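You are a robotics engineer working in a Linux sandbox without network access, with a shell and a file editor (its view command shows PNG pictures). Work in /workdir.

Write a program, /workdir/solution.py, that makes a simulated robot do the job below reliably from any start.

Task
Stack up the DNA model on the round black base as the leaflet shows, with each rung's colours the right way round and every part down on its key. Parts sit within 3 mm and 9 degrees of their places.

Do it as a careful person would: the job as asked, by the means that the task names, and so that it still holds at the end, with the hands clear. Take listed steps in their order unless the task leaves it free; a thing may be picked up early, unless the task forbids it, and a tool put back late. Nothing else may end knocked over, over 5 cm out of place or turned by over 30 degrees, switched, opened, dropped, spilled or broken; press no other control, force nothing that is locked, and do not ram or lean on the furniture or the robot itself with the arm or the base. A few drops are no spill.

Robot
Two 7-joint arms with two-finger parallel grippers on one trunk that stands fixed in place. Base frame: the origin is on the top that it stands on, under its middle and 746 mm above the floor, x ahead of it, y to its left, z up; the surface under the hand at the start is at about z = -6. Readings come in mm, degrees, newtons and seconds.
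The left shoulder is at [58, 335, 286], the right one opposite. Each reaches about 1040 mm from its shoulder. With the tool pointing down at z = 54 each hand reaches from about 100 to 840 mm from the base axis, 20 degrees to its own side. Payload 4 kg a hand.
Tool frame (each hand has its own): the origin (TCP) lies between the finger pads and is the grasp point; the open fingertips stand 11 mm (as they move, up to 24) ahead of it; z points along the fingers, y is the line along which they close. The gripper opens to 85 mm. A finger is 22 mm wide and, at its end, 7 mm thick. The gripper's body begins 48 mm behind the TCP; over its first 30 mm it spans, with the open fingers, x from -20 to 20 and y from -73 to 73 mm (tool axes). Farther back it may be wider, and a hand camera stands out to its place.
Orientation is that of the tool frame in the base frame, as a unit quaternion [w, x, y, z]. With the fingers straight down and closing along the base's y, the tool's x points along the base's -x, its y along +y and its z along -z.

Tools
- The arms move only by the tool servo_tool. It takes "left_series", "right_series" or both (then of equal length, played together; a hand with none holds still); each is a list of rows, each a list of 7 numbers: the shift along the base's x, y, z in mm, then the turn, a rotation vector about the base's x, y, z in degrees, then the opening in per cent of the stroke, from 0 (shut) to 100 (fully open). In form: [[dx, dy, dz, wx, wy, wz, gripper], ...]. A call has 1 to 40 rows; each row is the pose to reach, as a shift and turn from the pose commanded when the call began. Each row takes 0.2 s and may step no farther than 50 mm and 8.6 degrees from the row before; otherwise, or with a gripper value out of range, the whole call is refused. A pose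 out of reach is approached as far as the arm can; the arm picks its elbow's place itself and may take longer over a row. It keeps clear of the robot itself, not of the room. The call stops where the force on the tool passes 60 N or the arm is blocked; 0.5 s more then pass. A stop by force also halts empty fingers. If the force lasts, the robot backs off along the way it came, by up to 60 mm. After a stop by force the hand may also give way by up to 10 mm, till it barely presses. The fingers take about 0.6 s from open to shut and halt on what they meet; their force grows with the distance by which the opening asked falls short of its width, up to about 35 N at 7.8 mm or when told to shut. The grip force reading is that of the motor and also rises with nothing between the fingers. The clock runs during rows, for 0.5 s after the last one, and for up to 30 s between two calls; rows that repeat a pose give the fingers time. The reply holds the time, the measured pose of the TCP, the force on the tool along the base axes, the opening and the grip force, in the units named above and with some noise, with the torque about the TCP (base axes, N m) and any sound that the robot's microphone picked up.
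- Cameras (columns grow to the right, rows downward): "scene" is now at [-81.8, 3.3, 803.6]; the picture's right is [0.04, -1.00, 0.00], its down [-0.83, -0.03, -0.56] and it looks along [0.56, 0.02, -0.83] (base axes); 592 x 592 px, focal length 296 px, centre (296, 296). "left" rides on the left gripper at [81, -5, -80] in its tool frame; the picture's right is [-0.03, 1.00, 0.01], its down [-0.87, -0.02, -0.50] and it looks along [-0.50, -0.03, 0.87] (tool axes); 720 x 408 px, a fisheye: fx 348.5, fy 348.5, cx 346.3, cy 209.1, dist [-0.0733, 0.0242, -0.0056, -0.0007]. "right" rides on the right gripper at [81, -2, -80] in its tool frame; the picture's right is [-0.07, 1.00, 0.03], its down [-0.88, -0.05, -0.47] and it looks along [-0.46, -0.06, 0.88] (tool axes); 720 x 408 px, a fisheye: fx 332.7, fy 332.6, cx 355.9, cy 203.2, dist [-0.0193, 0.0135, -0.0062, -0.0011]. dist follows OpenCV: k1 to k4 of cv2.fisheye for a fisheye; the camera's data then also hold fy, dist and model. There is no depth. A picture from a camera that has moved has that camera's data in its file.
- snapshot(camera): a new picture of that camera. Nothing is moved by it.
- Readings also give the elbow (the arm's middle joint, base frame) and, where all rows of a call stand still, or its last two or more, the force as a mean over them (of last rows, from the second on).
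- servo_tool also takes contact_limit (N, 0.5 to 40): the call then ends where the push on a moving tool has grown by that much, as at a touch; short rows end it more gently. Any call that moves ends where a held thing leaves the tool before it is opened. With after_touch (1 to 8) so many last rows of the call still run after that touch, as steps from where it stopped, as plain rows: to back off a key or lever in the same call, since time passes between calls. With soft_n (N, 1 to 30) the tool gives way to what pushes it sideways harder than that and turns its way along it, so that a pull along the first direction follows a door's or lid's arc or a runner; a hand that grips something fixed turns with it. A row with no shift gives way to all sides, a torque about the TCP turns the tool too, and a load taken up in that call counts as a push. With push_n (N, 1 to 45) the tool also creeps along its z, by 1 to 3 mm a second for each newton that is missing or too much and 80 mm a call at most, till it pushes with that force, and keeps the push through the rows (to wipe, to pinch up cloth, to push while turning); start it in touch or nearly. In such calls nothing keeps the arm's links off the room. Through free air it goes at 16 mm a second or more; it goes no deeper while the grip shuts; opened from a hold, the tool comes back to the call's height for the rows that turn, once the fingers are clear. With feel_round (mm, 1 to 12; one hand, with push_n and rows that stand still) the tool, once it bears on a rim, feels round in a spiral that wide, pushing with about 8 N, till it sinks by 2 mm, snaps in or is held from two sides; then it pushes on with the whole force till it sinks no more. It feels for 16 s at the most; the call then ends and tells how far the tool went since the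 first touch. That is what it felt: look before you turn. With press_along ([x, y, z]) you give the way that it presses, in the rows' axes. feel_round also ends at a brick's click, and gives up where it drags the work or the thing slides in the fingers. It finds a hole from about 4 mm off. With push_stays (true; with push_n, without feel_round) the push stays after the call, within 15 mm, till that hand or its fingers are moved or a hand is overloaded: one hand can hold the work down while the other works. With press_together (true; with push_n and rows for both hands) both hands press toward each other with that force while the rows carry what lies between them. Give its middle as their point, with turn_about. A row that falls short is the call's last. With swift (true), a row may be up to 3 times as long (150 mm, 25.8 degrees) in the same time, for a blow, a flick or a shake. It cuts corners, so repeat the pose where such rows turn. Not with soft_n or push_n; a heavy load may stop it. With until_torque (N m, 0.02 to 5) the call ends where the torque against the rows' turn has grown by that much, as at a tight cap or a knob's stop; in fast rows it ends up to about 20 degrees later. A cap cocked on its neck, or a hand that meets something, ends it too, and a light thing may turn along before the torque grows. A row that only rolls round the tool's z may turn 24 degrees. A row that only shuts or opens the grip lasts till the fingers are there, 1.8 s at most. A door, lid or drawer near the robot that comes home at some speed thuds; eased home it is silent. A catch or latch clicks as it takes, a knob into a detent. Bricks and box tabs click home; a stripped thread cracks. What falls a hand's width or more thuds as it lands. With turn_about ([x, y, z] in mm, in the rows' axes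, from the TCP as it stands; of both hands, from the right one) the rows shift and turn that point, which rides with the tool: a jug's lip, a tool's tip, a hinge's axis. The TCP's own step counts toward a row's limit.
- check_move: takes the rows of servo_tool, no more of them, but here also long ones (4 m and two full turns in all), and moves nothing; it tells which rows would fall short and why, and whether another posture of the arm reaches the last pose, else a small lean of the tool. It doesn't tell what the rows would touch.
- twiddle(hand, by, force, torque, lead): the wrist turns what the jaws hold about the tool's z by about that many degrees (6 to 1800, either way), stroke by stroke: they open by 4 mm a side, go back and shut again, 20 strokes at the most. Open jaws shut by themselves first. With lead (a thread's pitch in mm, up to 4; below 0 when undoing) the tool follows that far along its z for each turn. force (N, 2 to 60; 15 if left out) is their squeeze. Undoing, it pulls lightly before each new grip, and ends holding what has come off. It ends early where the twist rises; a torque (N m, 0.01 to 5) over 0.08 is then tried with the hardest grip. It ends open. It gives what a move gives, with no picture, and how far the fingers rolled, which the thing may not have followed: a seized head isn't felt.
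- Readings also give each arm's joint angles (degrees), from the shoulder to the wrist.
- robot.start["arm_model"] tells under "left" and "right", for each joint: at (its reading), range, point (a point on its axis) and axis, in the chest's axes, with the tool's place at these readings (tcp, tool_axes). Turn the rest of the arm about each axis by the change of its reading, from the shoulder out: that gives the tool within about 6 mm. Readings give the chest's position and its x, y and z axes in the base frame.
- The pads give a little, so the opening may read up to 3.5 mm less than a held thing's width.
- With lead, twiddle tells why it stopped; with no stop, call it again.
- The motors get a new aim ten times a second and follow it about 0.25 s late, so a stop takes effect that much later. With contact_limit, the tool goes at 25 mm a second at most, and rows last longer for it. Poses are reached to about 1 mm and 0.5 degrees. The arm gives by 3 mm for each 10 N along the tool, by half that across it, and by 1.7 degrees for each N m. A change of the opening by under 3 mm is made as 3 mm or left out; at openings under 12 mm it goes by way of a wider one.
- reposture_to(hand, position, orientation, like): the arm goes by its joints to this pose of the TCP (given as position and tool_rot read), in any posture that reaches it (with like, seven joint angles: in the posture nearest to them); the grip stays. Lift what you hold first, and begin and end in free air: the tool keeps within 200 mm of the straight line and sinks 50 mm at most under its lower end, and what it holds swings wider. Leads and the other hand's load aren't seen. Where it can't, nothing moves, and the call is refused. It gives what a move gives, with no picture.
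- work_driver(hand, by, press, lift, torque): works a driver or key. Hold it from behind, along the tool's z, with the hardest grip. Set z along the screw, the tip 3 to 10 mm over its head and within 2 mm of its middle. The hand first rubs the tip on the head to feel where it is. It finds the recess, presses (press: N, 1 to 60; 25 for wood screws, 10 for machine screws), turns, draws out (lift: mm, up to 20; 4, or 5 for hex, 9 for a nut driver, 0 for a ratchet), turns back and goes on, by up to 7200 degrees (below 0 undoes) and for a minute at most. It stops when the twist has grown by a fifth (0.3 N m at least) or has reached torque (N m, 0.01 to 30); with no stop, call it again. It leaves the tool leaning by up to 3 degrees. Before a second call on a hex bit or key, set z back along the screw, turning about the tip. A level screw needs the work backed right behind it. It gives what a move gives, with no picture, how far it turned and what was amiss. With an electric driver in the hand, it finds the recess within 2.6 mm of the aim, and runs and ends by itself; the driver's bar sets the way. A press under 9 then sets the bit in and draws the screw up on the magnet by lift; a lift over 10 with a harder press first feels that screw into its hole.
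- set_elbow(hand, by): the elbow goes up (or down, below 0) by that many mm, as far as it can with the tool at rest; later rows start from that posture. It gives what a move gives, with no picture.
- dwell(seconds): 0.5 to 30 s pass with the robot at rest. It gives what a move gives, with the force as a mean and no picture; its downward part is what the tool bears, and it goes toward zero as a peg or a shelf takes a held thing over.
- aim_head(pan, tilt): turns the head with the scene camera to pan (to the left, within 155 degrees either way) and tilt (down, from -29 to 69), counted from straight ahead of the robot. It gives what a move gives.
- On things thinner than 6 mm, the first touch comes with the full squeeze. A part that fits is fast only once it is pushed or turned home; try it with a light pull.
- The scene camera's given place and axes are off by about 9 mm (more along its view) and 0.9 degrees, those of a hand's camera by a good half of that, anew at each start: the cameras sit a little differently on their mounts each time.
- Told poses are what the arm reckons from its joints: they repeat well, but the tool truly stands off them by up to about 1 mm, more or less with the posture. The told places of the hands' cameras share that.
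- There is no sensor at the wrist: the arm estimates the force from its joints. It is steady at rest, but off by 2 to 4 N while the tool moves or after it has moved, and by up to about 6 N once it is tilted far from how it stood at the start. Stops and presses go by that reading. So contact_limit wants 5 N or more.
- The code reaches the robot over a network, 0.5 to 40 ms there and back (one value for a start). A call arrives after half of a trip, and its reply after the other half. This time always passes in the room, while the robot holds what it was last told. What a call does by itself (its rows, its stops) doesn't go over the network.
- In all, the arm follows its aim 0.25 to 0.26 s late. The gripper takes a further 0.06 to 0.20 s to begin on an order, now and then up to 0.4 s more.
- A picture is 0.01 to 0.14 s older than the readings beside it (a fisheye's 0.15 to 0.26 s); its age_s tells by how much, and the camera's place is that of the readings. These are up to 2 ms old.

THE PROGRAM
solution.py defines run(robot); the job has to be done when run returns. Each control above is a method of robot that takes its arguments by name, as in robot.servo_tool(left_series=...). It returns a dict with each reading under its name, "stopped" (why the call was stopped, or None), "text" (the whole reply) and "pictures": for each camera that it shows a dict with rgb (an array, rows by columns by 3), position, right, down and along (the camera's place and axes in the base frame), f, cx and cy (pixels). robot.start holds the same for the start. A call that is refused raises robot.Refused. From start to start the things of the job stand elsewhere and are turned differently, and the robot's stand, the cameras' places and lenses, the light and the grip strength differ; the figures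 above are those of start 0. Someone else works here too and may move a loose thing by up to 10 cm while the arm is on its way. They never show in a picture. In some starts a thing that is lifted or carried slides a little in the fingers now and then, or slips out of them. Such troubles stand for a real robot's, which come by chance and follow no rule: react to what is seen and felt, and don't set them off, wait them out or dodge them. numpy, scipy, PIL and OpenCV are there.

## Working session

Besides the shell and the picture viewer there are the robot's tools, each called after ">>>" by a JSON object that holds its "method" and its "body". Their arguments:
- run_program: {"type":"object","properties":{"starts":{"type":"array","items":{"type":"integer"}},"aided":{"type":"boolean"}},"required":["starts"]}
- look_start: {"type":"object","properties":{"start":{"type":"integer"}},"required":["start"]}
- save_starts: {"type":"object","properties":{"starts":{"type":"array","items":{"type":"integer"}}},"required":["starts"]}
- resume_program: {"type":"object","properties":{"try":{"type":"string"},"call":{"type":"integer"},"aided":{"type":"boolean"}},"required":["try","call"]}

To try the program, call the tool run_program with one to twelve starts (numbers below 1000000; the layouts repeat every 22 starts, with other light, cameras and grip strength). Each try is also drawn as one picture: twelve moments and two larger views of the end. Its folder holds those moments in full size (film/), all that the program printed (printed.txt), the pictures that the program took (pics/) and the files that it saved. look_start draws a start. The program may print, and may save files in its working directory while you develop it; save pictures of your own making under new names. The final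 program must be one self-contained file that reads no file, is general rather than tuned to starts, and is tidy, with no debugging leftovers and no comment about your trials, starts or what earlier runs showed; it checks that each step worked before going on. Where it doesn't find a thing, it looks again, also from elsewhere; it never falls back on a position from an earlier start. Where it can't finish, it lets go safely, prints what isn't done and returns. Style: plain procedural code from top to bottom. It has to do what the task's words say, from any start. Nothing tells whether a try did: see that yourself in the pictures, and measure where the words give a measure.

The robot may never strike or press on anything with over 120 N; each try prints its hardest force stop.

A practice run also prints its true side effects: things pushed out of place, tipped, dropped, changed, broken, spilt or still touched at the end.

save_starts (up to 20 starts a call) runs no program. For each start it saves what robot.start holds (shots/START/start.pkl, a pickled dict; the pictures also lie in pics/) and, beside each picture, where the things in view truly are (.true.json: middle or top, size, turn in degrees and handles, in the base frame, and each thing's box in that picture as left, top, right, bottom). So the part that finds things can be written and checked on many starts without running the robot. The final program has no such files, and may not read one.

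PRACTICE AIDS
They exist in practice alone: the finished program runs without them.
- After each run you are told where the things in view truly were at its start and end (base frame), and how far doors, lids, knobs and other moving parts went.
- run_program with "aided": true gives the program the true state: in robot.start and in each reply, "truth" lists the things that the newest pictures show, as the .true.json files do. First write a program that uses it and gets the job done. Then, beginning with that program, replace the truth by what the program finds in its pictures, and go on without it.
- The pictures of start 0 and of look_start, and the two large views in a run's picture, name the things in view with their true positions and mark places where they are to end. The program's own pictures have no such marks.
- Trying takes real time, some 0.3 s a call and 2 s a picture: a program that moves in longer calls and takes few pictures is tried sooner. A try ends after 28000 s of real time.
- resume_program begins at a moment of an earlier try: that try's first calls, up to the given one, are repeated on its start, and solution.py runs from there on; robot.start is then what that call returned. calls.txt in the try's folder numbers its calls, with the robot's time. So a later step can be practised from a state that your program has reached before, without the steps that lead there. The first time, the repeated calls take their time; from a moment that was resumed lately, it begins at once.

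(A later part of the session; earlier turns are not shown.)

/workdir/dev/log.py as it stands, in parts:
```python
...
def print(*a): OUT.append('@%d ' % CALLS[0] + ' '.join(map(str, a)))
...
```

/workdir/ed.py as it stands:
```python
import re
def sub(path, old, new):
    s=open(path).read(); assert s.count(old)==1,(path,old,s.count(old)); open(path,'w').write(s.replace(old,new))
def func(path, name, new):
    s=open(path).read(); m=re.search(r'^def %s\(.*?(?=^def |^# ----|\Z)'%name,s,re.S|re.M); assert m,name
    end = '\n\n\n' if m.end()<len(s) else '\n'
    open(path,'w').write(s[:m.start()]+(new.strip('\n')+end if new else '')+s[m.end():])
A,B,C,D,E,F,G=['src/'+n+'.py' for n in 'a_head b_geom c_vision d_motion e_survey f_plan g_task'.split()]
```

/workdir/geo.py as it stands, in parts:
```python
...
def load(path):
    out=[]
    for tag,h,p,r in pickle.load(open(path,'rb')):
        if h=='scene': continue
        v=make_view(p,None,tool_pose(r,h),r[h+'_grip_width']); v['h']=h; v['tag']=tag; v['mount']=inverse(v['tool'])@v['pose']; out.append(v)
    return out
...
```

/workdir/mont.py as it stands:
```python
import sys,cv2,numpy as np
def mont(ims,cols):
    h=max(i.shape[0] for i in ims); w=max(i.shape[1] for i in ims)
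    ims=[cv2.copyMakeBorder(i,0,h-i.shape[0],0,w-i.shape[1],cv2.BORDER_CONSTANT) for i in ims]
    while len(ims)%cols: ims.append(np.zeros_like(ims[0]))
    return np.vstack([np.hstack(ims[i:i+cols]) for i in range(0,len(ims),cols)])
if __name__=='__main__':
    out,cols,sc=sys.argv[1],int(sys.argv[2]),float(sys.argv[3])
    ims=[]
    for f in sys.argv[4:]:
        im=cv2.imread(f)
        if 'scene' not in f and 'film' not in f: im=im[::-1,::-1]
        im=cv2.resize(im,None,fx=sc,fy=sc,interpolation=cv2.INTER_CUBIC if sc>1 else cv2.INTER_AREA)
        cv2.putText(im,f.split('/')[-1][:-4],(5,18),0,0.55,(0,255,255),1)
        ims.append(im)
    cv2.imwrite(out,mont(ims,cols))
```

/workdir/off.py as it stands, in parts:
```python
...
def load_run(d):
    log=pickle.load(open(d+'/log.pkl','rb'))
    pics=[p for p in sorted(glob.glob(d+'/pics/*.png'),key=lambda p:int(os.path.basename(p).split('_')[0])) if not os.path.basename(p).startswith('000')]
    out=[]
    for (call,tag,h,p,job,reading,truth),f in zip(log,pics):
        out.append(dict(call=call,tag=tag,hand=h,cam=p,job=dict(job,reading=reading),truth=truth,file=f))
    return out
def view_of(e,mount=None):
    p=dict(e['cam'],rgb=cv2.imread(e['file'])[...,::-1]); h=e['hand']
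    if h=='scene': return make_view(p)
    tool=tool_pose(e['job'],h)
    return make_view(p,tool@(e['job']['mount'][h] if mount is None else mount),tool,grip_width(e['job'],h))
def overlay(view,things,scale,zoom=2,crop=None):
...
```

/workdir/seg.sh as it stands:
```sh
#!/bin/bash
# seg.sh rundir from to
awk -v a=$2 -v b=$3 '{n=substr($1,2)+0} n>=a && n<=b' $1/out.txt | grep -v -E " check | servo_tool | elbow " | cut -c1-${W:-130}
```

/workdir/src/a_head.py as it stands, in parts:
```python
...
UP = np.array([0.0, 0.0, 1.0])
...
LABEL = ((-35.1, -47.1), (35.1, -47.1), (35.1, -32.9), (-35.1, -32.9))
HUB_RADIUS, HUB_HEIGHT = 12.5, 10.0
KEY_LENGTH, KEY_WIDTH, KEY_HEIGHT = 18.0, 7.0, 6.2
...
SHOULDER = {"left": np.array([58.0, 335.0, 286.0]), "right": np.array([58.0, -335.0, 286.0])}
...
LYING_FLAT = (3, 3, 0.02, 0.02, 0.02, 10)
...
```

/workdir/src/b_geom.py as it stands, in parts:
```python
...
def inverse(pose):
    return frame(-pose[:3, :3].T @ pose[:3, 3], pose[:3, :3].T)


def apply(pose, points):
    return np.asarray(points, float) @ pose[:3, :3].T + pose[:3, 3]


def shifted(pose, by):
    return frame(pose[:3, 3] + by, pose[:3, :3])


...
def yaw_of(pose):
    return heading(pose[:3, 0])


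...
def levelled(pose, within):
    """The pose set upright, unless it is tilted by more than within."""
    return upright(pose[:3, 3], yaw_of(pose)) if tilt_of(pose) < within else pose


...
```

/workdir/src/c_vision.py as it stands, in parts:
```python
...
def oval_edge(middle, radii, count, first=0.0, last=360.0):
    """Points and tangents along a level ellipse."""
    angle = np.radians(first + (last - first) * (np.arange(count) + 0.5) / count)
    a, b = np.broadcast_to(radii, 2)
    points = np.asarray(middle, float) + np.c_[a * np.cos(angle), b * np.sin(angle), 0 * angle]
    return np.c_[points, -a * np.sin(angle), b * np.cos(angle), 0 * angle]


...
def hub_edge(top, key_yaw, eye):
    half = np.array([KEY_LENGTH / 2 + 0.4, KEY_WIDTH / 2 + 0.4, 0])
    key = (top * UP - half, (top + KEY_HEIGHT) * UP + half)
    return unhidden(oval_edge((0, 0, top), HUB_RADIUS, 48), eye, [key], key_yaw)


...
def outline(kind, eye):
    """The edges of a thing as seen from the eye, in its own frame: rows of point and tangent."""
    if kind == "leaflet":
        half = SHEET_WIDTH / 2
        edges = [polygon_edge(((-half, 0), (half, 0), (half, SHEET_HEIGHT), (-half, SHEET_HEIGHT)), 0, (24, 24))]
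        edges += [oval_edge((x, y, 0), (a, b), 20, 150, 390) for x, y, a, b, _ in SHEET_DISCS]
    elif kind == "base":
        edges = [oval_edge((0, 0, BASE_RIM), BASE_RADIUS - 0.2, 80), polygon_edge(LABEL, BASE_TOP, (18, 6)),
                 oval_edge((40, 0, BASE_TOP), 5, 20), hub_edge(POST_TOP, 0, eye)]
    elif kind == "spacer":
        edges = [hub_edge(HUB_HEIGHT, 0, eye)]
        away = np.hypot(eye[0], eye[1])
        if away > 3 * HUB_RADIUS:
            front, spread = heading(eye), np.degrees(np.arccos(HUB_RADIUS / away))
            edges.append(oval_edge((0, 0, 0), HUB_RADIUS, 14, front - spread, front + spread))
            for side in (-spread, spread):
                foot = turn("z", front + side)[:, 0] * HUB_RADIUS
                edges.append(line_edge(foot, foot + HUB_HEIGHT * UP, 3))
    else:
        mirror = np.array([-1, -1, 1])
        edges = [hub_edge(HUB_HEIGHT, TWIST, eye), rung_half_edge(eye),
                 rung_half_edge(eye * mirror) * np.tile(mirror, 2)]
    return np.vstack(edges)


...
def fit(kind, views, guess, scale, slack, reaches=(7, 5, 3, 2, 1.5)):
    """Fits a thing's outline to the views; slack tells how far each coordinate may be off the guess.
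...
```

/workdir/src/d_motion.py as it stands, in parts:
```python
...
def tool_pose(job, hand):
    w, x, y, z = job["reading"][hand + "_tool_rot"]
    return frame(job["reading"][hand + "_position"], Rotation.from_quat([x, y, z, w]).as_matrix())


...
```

```bash
cd /workdir && cat show.py; cat off.py; ./seg.sh runs/011_start14 216 276;  ./seg.sh runs/011_start14 402 500
```

```text
# show.py rundir call... : crops round the fingers with the load's outline
from off import *
import sys
L={e['call']:e for e in load_run(sys.argv[1])}; ims=[]
r=int(os.environ.get('R',85)); z=float(os.environ.get('Z',2.5))
for c in sys.argv[2:]:
    k=max(k for k in L if k<=int(c)); e=L[k]; v=view_of(e); job=e['job']; th=[]
    if job['load'] is not None and not os.environ.get('N'): th.append((job['load']['kind'],v['tool']@job['load']['pose']))
    im=overlay(v,th,job['scale'],z,(apply(v['tool'],(0,0,float(os.environ.get('D',35)))),r)); cv2.putText(im,str(k),(5,20),0,.6,(0,255,255)); ims.append(im)
cv2.imwrite('v/a.png',mont(ims,int(os.environ.get('C',4))))
import glob, pickle, numpy as np, cv2, os
from mont import mont
for f in sorted(glob.glob('/workdir/src/[a-z]_*.py')): exec(open(f).read())
def load_run(d):
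    log=pickle.load(open(d+'/log.pkl','rb'))
    pics=[p for p in sorted(glob.glob(d+'/pics/*.png'),key=lambda p:int(os.path.basename(p).split('_')[0])) if not os.path.basename(p).startswith('000')]
    out=[]
    for (call,tag,h,p,job,reading,truth),f in zip(log,pics):
        out.append(dict(call=call,tag=tag,hand=h,cam=p,job=dict(job,reading=reading),truth=truth,file=f))
    return out
def view_of(e,mount=None):
    p=dict(e['cam'],rgb=cv2.imread(e['file'])[...,::-1]); h=e['hand']
    if h=='scene': return make_view(p)
    tool=tool_pose(e['job'],h)
    return make_view(p,tool@(e['job']['mount'][h] if mount is None else mount),tool,grip_width(e['job'],h))
def overlay(view,things,scale,zoom=2,crop=None):
    im=(np.clip(view['image'],0,1)*255).astype(np.uint8)[...,::-1]
    im=cv2.resize(im,None,fx=zoom,fy=zoom,interpolation=cv2.INTER_CUBIC).copy()
    for n,(kind,pose) in enumerate(things):
        e=outline(kind,apply(inverse(pose),view['pose'][:3,3])/scale); P=apply(pose,e[:,:3]*scale); s=in_sight(view,P)
        for q in project(view,P)[s]: cv2.circle(im,tuple(np.rint((q+.5)*zoom-.5).astype(int).tolist()),1,[(0,0,255),(255,0,255),(0,255,0)][n%3],-1)
    if crop is not None:
        c=np.rint((project(view,crop[0])+.5)*zoom).astype(int); r=int(crop[1]*zoom)
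        im=cv2.copyMakeBorder(im,r,r,r,r,cv2.BORDER_CONSTANT); c=np.clip(c,0,np.array(im.shape[1::-1])-2*r); im=im[c[1]:c[1]+2*r,c[0]:c[0]+2*r]
    return np.ascontiguousarray(im[::-1,::-1])
@216   sits [ 0.31  0.29 -0.02 -1.07 -0.43  0.09] 0.83
@216 LEVEL 5 spacer 302.9
@228   loose spacer left [223.4 417.6   2.5] 48.8 tilt 0.4 0.89
@229   plan left True False 35 lean 12 roll 5 42
@231   grip [-0.5 -0.7  0.4 -0.1 -0.  -0.1] None
@233   hand [-0.92  0.33  0.  ] 0.58 24.8
@238   hand [-1.86  0.66  0.01] 0.75 24.8
@238   SLIPPED 24.8
@241   laid [ 0.2  0.6  0.3 -0.2 -0.  -0. ] [240. 415.   2.]
@243 LEVEL 5 spacer 331.4
@252   loose spacer right [203.7 287.6   2. ] -78.0 tilt 0.3 0.78
@253   plan right True False 11 lean 0 roll -80 19
@255   grip [ 0.3 -0.7 -0.8 -0.  -0.2  0. ] None
@257   hand [-0.34  0.18  0.  ] 0.77 24.8
@263   hand [-0.42 -0.11  0.01] 0.63 24.8
@263   base [-0.33  0.53  0.02  0.08] 0.51
@263   top blue [ 0.52 -0.21  0.22  0.03] 0.91
@266   lower (0, 0, 4) False True 3.4 off 0.1 -0.3
@269   lower (0, 0, 4) True True -0.7 off 0.2 0.2
@276   sits [-0.48  1.36  0.78  0.32 -0.72 -0.08] 0.78
@276 LEVEL 6 green 379.9
@402   sits [-0.33  0.2   0.54 -0.49 -0.85 -0.78] 0.71
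@402 LEVEL 10 blue 522.4
@408   loose blue right [273. -86.   4.] -4.6 tilt 1.6 0.84
@409   plan right True False 11 lean 0 roll 127 16
@411   grip [ 0.7  0.1 -0.1  0.  -0.   0.1] None
@413   hand [ 0.35  0.2  -0.04] 0.73 24.8
@415    ! right [  2.3 -60.3  -5.2   0.1  -0.2  31.2] stopped in row 8 (right hand): the held thing left the tool; the commanded p
@418   SLIPPED 0.0
@420 LEVEL 10 blue 541.9
@439    survey 0 5 False
@444   loose blue left [340.9 449.   -0.2] -143.9 tilt 9.5 0.83
@445   plan left False False 108 lean 0 roll 6 89
@447   grip [-0.1  0.3 -0.4  0.1  0.2  0.2] None
@449   hand [ 0.12  0.22 -0.09] 0.72 24.8
@452   laid [ 0.3 -0.5 -0.5  0.   0.1 -0.1] [415. 340.  -6.]
@454 LEVEL 10 blue 593.0
@460   loose blue left [414.9 340.2  -5.4] -89.8 tilt 1.0 0.84
@461   plan left True False 14 lean 0 roll 90 136
@463   grip [-0.3 -0.   0.3 -0.2 -0.  -0.2] None
@465   hand [ 0.32  0.05 -0.32] 0.75 24.8
@471   hand [-0.    0.09 -0.17] 0.74 24.8
@471   base [ 0.23 -0.18  0.01  0.6 ] 0.44
@471   top spacer [-0.04  0.84 -0.14 -0.4 ] 0.71
@474   lower (0, 0, 4) False True -0.6 off -0.3 -0.2
@481   sits [ 0.22 -0.75 -0.51 -0.07  0.79  0.89] 0.74
@481 LEVEL 11 spacer 622.0
@488    reposture left [147.9 -14.7 135.4  50.2  14.1  94.   -5.3] [2.8, 10.2, 5.1, 58.1, -1.6, 86.7, 1.7] None
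@493   loose spacer right [ 154.7 -241.3   -0.2] -52.5 tilt 14.3 0.46
@495 END the part failed 11
```

```bash
cd /workdir && cat > t_z.py <<'EOF'
from off import *
import sys,re
np.set_printoptions(suppress=True,linewidth=200)
for d in sys.argv[1:]:
    L={e['call']:e for e in load_run(d)}
    print('==',d); row=None
    for l in open(d+'/out.txt'):
        w=l.split()
        if len(w)<2: continue
        if w[1]=='loose':
            c=int(w[0][1:]); e=L[c]; s=e['job']['scale']; p=np.array([float(x) for x in re.search(r'\[(.*?)\]',l).group(1).split()])
            T=[t for t in e['truth'] if 'middle' in t]
            t=min(T,key=lambda t:np.linalg.norm(np.array(t['middle'][:2])-p[:2]))
            q=np.array(t['middle'],float); q[2]-=(8 if w[2]=='spacer' else 10.3)*s
            lev=p[2]-e['job']['table']
            row='%s %s%s err %s lev %.1f truelev %.1f'%(w[0],w[2][0],w[3][0],(p-q).round(1),lev,q[2]-e['job']['table']); hand=None
        if w[1]=='hand' and row and hand is None: hand=re.search(r'\[(.*?)\]',l).group(1).split()[:2]
        if w[1]=='lower': last=w[7]
        if w[1] in('sits','NOT') and row: print(row,'hand',*hand,'seat',last); row=None
EOF
python3 -c "
import pickle
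l=pickle.load(open('runs/011_start3/log.pkl','rb')); print(l[40][6][:2])"; python3 t_z.py runs/011_start{3,2,14}
```

```text
[{'name': 'green and red rung', 'centre': [309.0, -109.0, 16.0], 'size': [116.0, 48.0, 21.0], 'yaw': -177.0, 'tilt': 0, 'foot_top_z': [6.0, 27.0]}, {'name': 'helix spacer', 'centre': [236.0, 138.0, 46.0], 'size': [25.0, 25.0, 16.0], 'yaw': 99.0, 'tilt': 0, 'foot_top_z': [38.0, 54.0]}]
== runs/011_start3Traceback (most recent call last):
  File "/workdir/t_z.py", line 13, in <module>
    t=min(T,key=lambda t:np.linalg.norm(np.array(t['middle'][:2])-p[:2]))
ValueError: min() iterable argument is empty
```

```bash
cd /workdir && sed -i "s/'middle'/'centre'/g" t_z.py && python3 t_z.py runs/011_start{3,2,14,1}
```

```text
== runs/011_start3
@85 gr err [ 0.   0.3 -0.1] lev 8.3 truelev 8.4 hand 0.17 -0.02 seat -0.2
@113 sr err [-1.1  0.1 -1.2] lev 7.5 truelev 8.7 hand -1. -0.29 seat -1.1
@140 br err [-1.2  0.6  1.2] lev 9.6 truelev 8.4 hand 1.14 -0.13 seat 2.1
@191 br err [ 0.3  0.  -0.5] lev -0.1 truelev 0.4 hand -0.09 0.3 seat -0.6
@217 sr err [-0.8  0.6 -1.7] lev 7.0 truelev 8.7 hand -0.95 0.32 seat -1.5
@247 br err [ 0.   0.5 -0.5] lev 7.9 truelev 8.4 hand 0.4 0.04 seat -0.7
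@295 sl err [-1.1  0.1 -0.1] lev 0.6 truelev 0.7 hand -0.84 0.2 seat -1.0
@320 gl err [0.5 0.3 1. ] lev 9.4 truelev 8.4 hand 0.11 -0.05 seat -0.3
@345 sl err [ 0.1  0.4 -0.1] lev 8.6 truelev 8.7 hand -0.21 -0.05 seat -1.1
@372 gl err [0.4 0.7 0.8] lev 1.2 truelev 0.4 hand -0. -0.11 seat 0.0
@399 sl err [ 0.8 -0.9  2. ] lev 2.7 truelev 0.7 hand 0.55 0.36 seat 1.3
@445 bl err [-0.5 -0.3  0.7] lev 1.1 truelev 0.4 hand 0.29 0.07 seat -0.4
@475 sl err [-0.7 -0.6 -0.3] lev 0.4 truelev 0.7 hand -0.04 -0.2 seat -1.0
@502 gl err [-0.3  0.6  0.5] lev 8.9 truelev 8.4 hand -0.17 -0.03 seat -1.0
== runs/011_start2
@85 gl err [0.6 0.9 0.1] lev 7.5 truelev 7.4 hand -0.02 -0.05 seat -0.2
@115 sl err [0.4 0.  0.6] lev 8.3 truelev 7.7 hand -0.83 0.25 seat 1.0
@142 bl err [ 0.7 -0.2  0.5] lev 7.9 truelev 7.4 hand -0.43 0.02 seat 0.8
@168 sl err [0.3 0.4 0.2] lev -0.1 truelev -0.3 hand 0.09 0.6 seat 0.4
@193 bl err [0.1 0.1 1.2] lev 0.6 truelev -0.6 hand 0.55 -0.02 seat 1.2
@219 sl err [ 0.7  1.1 -1.1] lev 6.6 truelev 7.7 hand -0.64 0.55 seat 0.1
@244 gl err [-0.1  0.9 -0.5] lev 6.9 truelev 7.4 hand 0.46 -0.08 seat 1.2
@269 sl err [-0.8 -0.5 -0.9] lev 6.8 truelev 7.7 hand -0.52 -0.49 seat -1.0
@298 gl err [0.9 0.6 0.3] lev 7.7 truelev 7.4 hand 0.11 0.21 seat 0.7
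@353 sr err [-0.5  1.2  1.5] lev 9.2 truelev 7.7 hand -0.8 -0.74 seat 1.4
@380 br err [0.  0.2 0. ] lev 7.4 truelev 7.4 hand -0.6 0.19 seat 0.2
@435 sr err [ 0.  -0.1 -0.5] lev 7.2 truelev 7.7 hand 0.1 -0.06 seat -0.9
@501 gr err [ 0.9  0.9 -0.2] lev 7.2 truelev 7.4 hand 0.44 -0.26 seat -0.6
== runs/011_start14
@85 gl err [-0.5  0.  -0.8] lev 8.6 truelev 9.4 hand 0.88 -0.25 seat 1.1
@114 sl err [ 0.1 -0.6  0.2] lev 8.9 truelev 8.7 hand 0.12 -0.17 seat 0.2
@144 bl err [ 0.3  0.  -0.6] lev 8.8 truelev 9.4 hand 0.02 0.09 seat -0.4
@169 sl err [0.  0.7 0. ] lev 8.7 truelev 8.7 hand 0.06 0.04 seat -0.0
@196 bl err [-0.1 -0.1 -0.8] lev 8.6 truelev 9.4 hand -0.14 -0.15 seat 0.9
@252 sr err [-1.3 -0.4 -1.1] lev 7.6 truelev 8.7 hand -0.34 0.18 seat -0.7
@282 gr err [ 0.3  0.  -0.8] lev 8.6 truelev 9.4 hand 0.05 0.11 seat -0.2
@309 sr err [-1.  -1.  -1.6] lev 7.1 truelev 8.7 hand -0.18 -0.45 seat -2.2
@336 gr err [0.3 0.2 0.3] lev 9.7 truelev 9.4 hand -0.06 0.29 seat 0.6
@381 sr err [ 0.2 -0.2  0.2] lev 8.9 truelev 8.7 hand -0.01 -0.16 seat -0.3
@460 bl err [-0.1  0.2 -0.2] lev 0.2 truelev 0.4 hand 0.32 0.05 seat -0.6
== runs/011_start1
@87 gr err [-0.3  0.3  0.8] lev 8.6 truelev 7.8 hand -0.14 0.03 seat 0.6
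@112 sr err [-1.3 -0.5 -0.2] lev 7.8 truelev 8.0 hand -0.09 -0.39 seat -0.3
@139 br err [-1.1 -0.4 -0.2] lev 7.6 truelev 7.8 hand -0.2 -0.23 seat -0.3
@166 sr err [-2.   0.2 -0.6] lev 7.4 truelev 8.0 hand -0.8 -0.24 seat -0.0
@193 br err [-0.8  0.6  0.7] lev 8.5 truelev 7.8 hand 0.25 0.16 seat 0.5
@228 sr err [-0.3  0.6  0.3] lev 1.3 truelev 1.0 hand -0.06 0.27 seat 0.3
@253 gr err [-1.4  0.2  0.2] lev 8.0 truelev 7.8 hand 0.18 -0.06 seat -0.5
@297 sr err [-1.5 -0.2 -0.4] lev 7.6 truelev 8.0 hand -0.46 0.39 seat -1.0
@326 gr err [-0.6  0.4  0.2] lev 8.0 truelev 7.8 hand -0.19 0.02 seat -0.4
@373 sr err [-1.3  0.  -0.2] lev 7.8 truelev 8.0 hand -0.02 0.08 seat -0.2
@398 br err [-0.6  0.5  0.6] lev 8.4 truelev 7.8 hand 0.15 -0.02 seat -0.0
```

```bash
cd /workdir && cat t_plan.py; python3 - <<'EOF'
import json,glob
f=sorted(glob.glob('/workdir/shots/0/pics/*scene*.true.json'))[0]
t=json.load(open(f)); 
for x in (t if isinstance(t,list) else t.get('things',t)): 
    if 'rung' not in x['name'] and 'spacer' not in x['name']: print(x)
from off import *
for d,cs in (('011_start2',(353,408,418,422,433)),('011_start14',(309,363,378))):
    L={e['call']:e for e in load_run('runs/'+d)}
    for c in cs:
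        k=min(L,key=lambda k:abs(k-c)); e=L[k]; T=tool_pose(e['job'],'right'); w=T[:3,3]-310*T[:3,2]
        print(d,k,T[:3,3].round(),'wrist-other',(w-SHOULDER['left']).round(),round(np.linalg.norm((w-SHOULDER['left'])[:2])),'yaw',round(yaw_of(T)),e['job']['reading']['right_elbow'],e['job']['reading']['left_elbow'],e['job']['reading']['left_joint angles'])
EOF
```

```text
import off,sys,time,json
from off import *
np.set_printoptions(suppress=True,linewidth=200)
off.can_follow=lambda *a: True
def sim(job):
    job['failures']=[]; job['parked']=set(HANDS); out=[]
    for h in HANDS: job['base'].setdefault(h,list(job['base'].values())[0])
    n=0
    while job['level']<15 and n<30:
        n+=1; kind=job['order'][job['level']][0]
        todo=[([p],False) for p in soon_blocked(job) if p['kind']!=kind][:1] or [([p for p in job['parts'] if p['kind']==kind],True)]
        t=time.time(); plan=plan_transfer(job,*todo[0])
        if plan is None: out.append('NOPLAN %s'%[(p['kind'],p['pose'][:3,3].round(),round(yaw_of(p['pose'])),round(tilt_of(p['pose']))) for p in todo[0][0]]); break
        forget(job,plan['part']); h=plan['hand']; job['parked']=set(HANDS)-{h}
        out.append('%s%s%s:%d/%d'%(h[0],'' if plan['direct'] else 'D' if todo[0][1] else 'B','K'*plan['by_key'],plan['cost'],180.2-tilt_of(plan['grasp'])))
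        if plan['direct']: job['level']+=1
        else: job['parts'].append(dict(kind=plan['part']['kind'],pose=plan['goal']))
    return ' '.join(out)
if __name__=='__main__':
  for d in sys.argv[1:]:
    t=time.time(); print(d,sim(load_run(d)[-1]['job']),round(time.time()-t))
{'name': 'helix leaflet', 'centre': [561.0, 148.0, 126.0], 'size': [420.0, 193.0, 265.0], 'yaw': -99.0, 'tilt': 0, 'foot_top_z': [-6.0, 259.0], 'box': [191, 195, 332, 301]}
011_start2 353 [214. 410.  84.] wrist-other [146.  11. 101.] 147 yaw 82 [171.9, 39.8, 451.9] [150.9, 319.0, 696.0] [10.5, 12.4, 17.8, 49.5, -6.6, 93.7, 4.4]
011_start2 408 [193. 319.  81.] wrist-other [136. -16. 105.] 137 yaw 60 [163.0, 23.0, 489.9] [150.9, 319.0, 696.0] [10.4, 12.3, 17.8, 49.6, -6.6, 93.6, 4.4]
011_start2 418 [181. 326.  53.] wrist-other [124. -10.  77.] 124 yaw 58 [210.8, 26.0, 453.0] [150.9, 319.0, 696.0] [10.4, 12.3, 17.8, 49.6, -6.6, 93.6, 4.4]
011_start2 422 [181. 326.  53.] wrist-other [124. -10.  77.] 124 yaw 58 [210.8, 26.0, 453.0] [150.9, 319.0, 696.0] [10.4, 12.3, 17.8, 49.6, -6.6, 93.6, 4.4]
011_start2 433 [176. 304.  73.] wrist-other [120. -29.  97.] 123 yaw 34 [202.0, 10.8, 488.0] [150.9, 319.0, 696.0] [10.4, 12.3, 17.8, 49.6, -6.6, 93.6, 4.4]
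011_start14 309 [194. 333.  83.] wrist-other [135.  -2. 107.] 135 yaw 60 [195.0, 27.1, 463.9] [150.0, 329.9, 696.9] [3.4, 12.2, 6.9, 49.5, -2.8, 93.4, 1.9]
011_start14 363 [180. 308.  80.] wrist-other [121. -26. 104.] 124 yaw 45 [148.8, 19.0, 504.2] [150.0, 329.9, 696.9] [3.4, 12.3, 6.9, 49.4, -2.8, 93.4, 1.9]
011_start14 378 [189. 342.  81.] wrist-other [126. -11. 105.] 126 yaw 54 [273.8, 23.9, 361.1] [150.0, 329.9, 696.9] [3.4, 12.3, 6.9, 49.5, -2.8, 93.4, 1.9]
```

```bash
cd /workdir && cat > show2.py <<'EOF'
# in-hand believed (red) and fitted (magenta) outlines
from off import *
import sys
ims=[]
for a in sys.argv[1:]:
    d,c=a.split(':'); L={e['call']:e for e in load_run('runs/'+d)}
    k=max(k for k in L if k<=int(c)); e=L[k]; v=view_of(e); job=e['job']; load=job['load']; P=v['tool']@load['pose']
    pose,share=fit(load['kind'],[v],P,job['scale'],LYING_FLAT,(9,6,4,2.5,1.5))
    v['image']=v['image']**0.6
    im=overlay(v,[(load['kind'],P),(load['kind'],P),(load['kind'],pose)],job['scale'],3,(apply(P,(0,0,8)),58)); cv2.putText(im,a,(5,20),0,.6,(0,255,255)); ims.append(im)
cv2.imwrite('v/a.png',mont(ims,4))
EOF
python3 show2.py 011_start14:233 011_start14:238 011_start3:118 011_start3:300 011_start19:407 011_start19:428 011_start2:120 011_start1:171
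```

```text
(no output)
```

View /workdir/v/a.png

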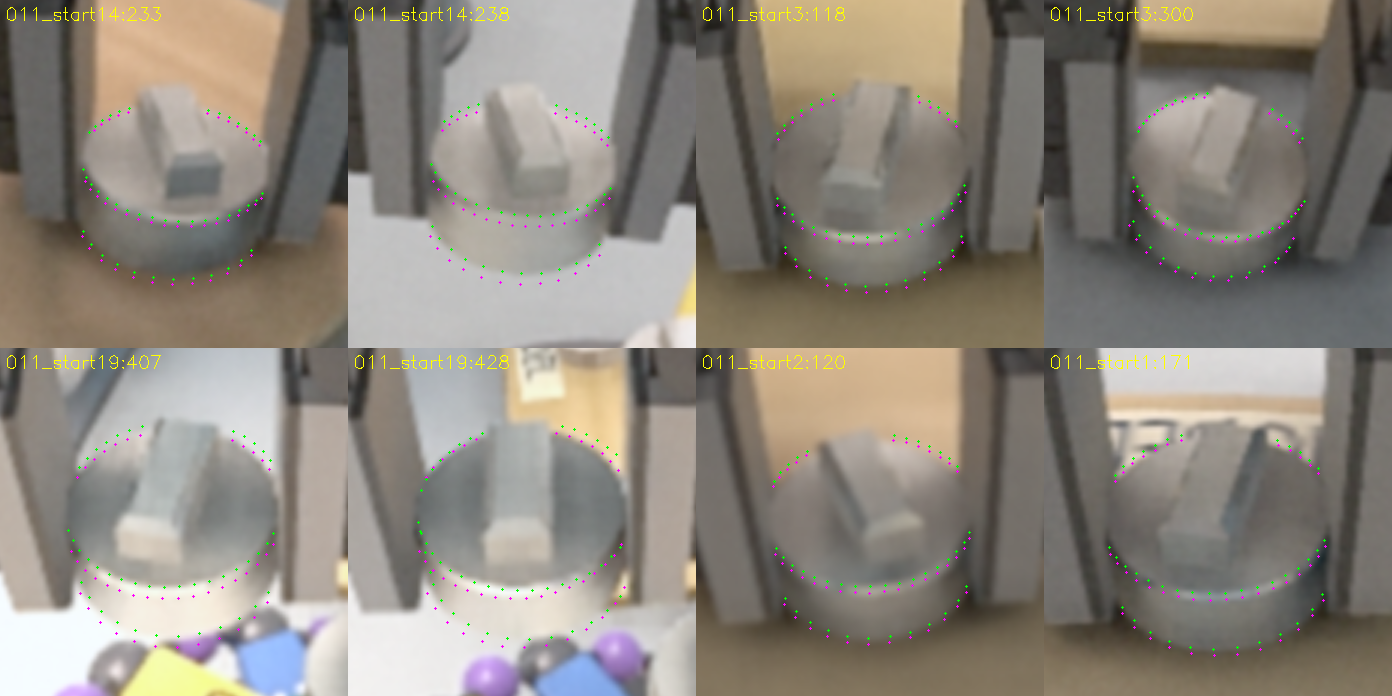

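```bash
cd /workdir && python3 - <<'EOF'
from ed import *
sub(A,"HUB_RADIUS, HUB_HEIGHT = 12.5, 10.0","HUB_RADIUS, HUB_HEIGHT, HUB_BEVEL = 12.5, 10.0, 0.4")
sub(C,"oval_edge((0, 0, top), HUB_RADIUS, 48)","oval_edge((0, 0, top - HUB_BEVEL), HUB_RADIUS - HUB_BEVEL, 48)")
sub(C,"oval_edge((0, 0, 0), HUB_RADIUS, 14, front","oval_edge((0, 0, HUB_BEVEL), HUB_RADIUS - HUB_BEVEL, 14, front")
EOF
cat > t_bev.py <<'EOF'
import off
from off import *
import sys,re
np.set_printoptions(suppress=True,linewidth=200,precision=2)
res={}
for d in sys.argv[1:]:
    R=load_run(d)
    for i,e in enumerate(R):
        if 'grip' in e['tag'][:2] and 'measure_loose' in R[i-1]['tag'] and 'put_on_model' in R[i+1]['tag']:
            job=e['job']; s=job['scale']; load=job['load']; kind=load['kind']; h=e['hand']
            V=[view_of(R[i-2]),view_of(R[i-1])]; g=view_of(e); H=[g]+[view_of(R[i+k]) for k in (1,2)]
            if H[1]['opening']<5: continue
            P0=g['tool']@load['pose']
            t=min(R[i-1]['truth'],key=lambda t:np.linalg.norm(np.array(t['centre'][:2])-P0[:2,3])); q=np.array(t['centre'],float); q[2]-=(8 if kind=='spacer' else 10.3)*s
            for b in (0,.25,.4,.55):
              off.HUB_BEVEL=b
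              P1,sh=fit(kind,V,levelled(P0,90),s,(3,3,3,.02,.02,10),(4,3,2,1.5))
              for keep in (1,.3):
                tab=job['base'][h][2,3]; lev=tab+8*(P1[2,3]-tab>4)
                P,_=fit(kind,V,shifted(P1,(1-keep)*(lev-P1[2,3])*UP),s,LYING_FLAT,(3,2,1.5))
                held=inverse(g['tool'])@P; held=shifted(held,(0,-held[1,3],0)); tool=inverse(held); o=[]
                for vs in (H[:1],H[1:]):
                    pose,share=fit(kind,[dict(v,tool=tool,pose=tool@job['mount'][h]) for v in vs],np.eye(4),s,LYING_FLAT,(9,6,4,2.5,1.5))
                    o+=[(held[:3,:3]@pose[:3,3])[0],share]
                res.setdefault((kind=='spacer',keep,b),[]).append([(P[:3,3]-q)@g['tool'][:3,0],P[2,3]-q[2],sh]+o)
print('errx errz share | hand0 x share | hand1 x share')
for k in sorted(res): a=np.array(res[k]); print(k,len(a),a.mean(0),a.std(0))
EOF
python3 t_bev.py runs/011_start{1,8,19,14,2,3}
```

```text
errx errz share | hand0 x share | hand1 x share
(False, 0.3, 0) 40 [-0.05 -0.18  0.8  -0.1   0.67 -0.04  0.68] [0.56 0.52 0.06 0.24 0.05 0.24 0.05]
(False, 0.3, 0.25) 40 [-0.04 -0.04  0.81 -0.01  0.64  0.04  0.65] [0.57 0.52 0.05 0.24 0.05 0.24 0.05]
(False, 0.3, 0.4) 40 [ 0.03  0.    0.76 -0.02  0.62  0.02  0.62] [0.59 0.52 0.08 0.25 0.06 0.25 0.05]
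(False, 0.3, 0.55) 40 [ 0.12 -0.01  0.67 -0.05  0.62 -0.04  0.61] [0.59 0.51 0.06 0.27 0.06 0.27 0.05]
(False, 1, 0) 40 [ 0.01 -0.08  0.8  -0.08  0.68 -0.04  0.68] [0.55 0.57 0.06 0.23 0.06 0.22 0.06]
(False, 1, 0.25) 40 [0.14 0.39 0.81 0.07 0.67 0.11 0.67] [0.57 0.56 0.05 0.26 0.06 0.25 0.05]
(False, 1, 0.4) 40 [0.22 0.53 0.76 0.07 0.63 0.07 0.63] [0.57 0.57 0.08 0.3  0.05 0.29 0.05]
(False, 1, 0.55) 40 [ 0.29  0.48  0.67 -0.01  0.61 -0.04  0.61] [0.56 0.58 0.06 0.34 0.06 0.32 0.05]
(True, 0.3, 0) 35 [-0.22 -0.29  0.82 -0.4   0.65 -0.85  0.61] [0.67 0.33 0.08 0.43 0.09 0.4  0.11]
(True, 0.3, 0.25) 35 [-0.03  0.04  0.81 -0.25  0.72 -0.51  0.69] [0.7  0.36 0.08 0.36 0.1  0.38 0.11]
(True, 0.3, 0.4) 35 [ 0.21  0.24  0.72 -0.18  0.66 -0.76  0.63] [0.72 0.4  0.09 0.42 0.09 0.51 0.07]
(True, 0.3, 0.55) 35 [ 0.55  0.57  0.61 -0.16  0.63 -1.02  0.59] [0.82 1.12 0.1  0.53 0.08 0.65 0.07]
(True, 1, 0) 35 [-0.19 -0.19  0.82 -0.4   0.63 -0.82  0.62] [0.79 0.76 0.08 0.45 0.08 0.4  0.09]
(True, 1, 0.25) 35 [ 0.35  0.89  0.81 -0.    0.71 -0.23  0.67] [0.81 0.79 0.08 0.34 0.11 0.36 0.12]
(True, 1, 0.4) 35 [ 0.75  1.57  0.72  0.21  0.72 -0.11  0.65] [0.87 0.95 0.09 0.36 0.1  0.46 0.11]
(True, 1, 0.55) 35 [ 1.13  2.13  0.61  0.37  0.67 -0.19  0.64] [0.94 1.2  0.1  0.4  0.11 0.68 0.09]
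```

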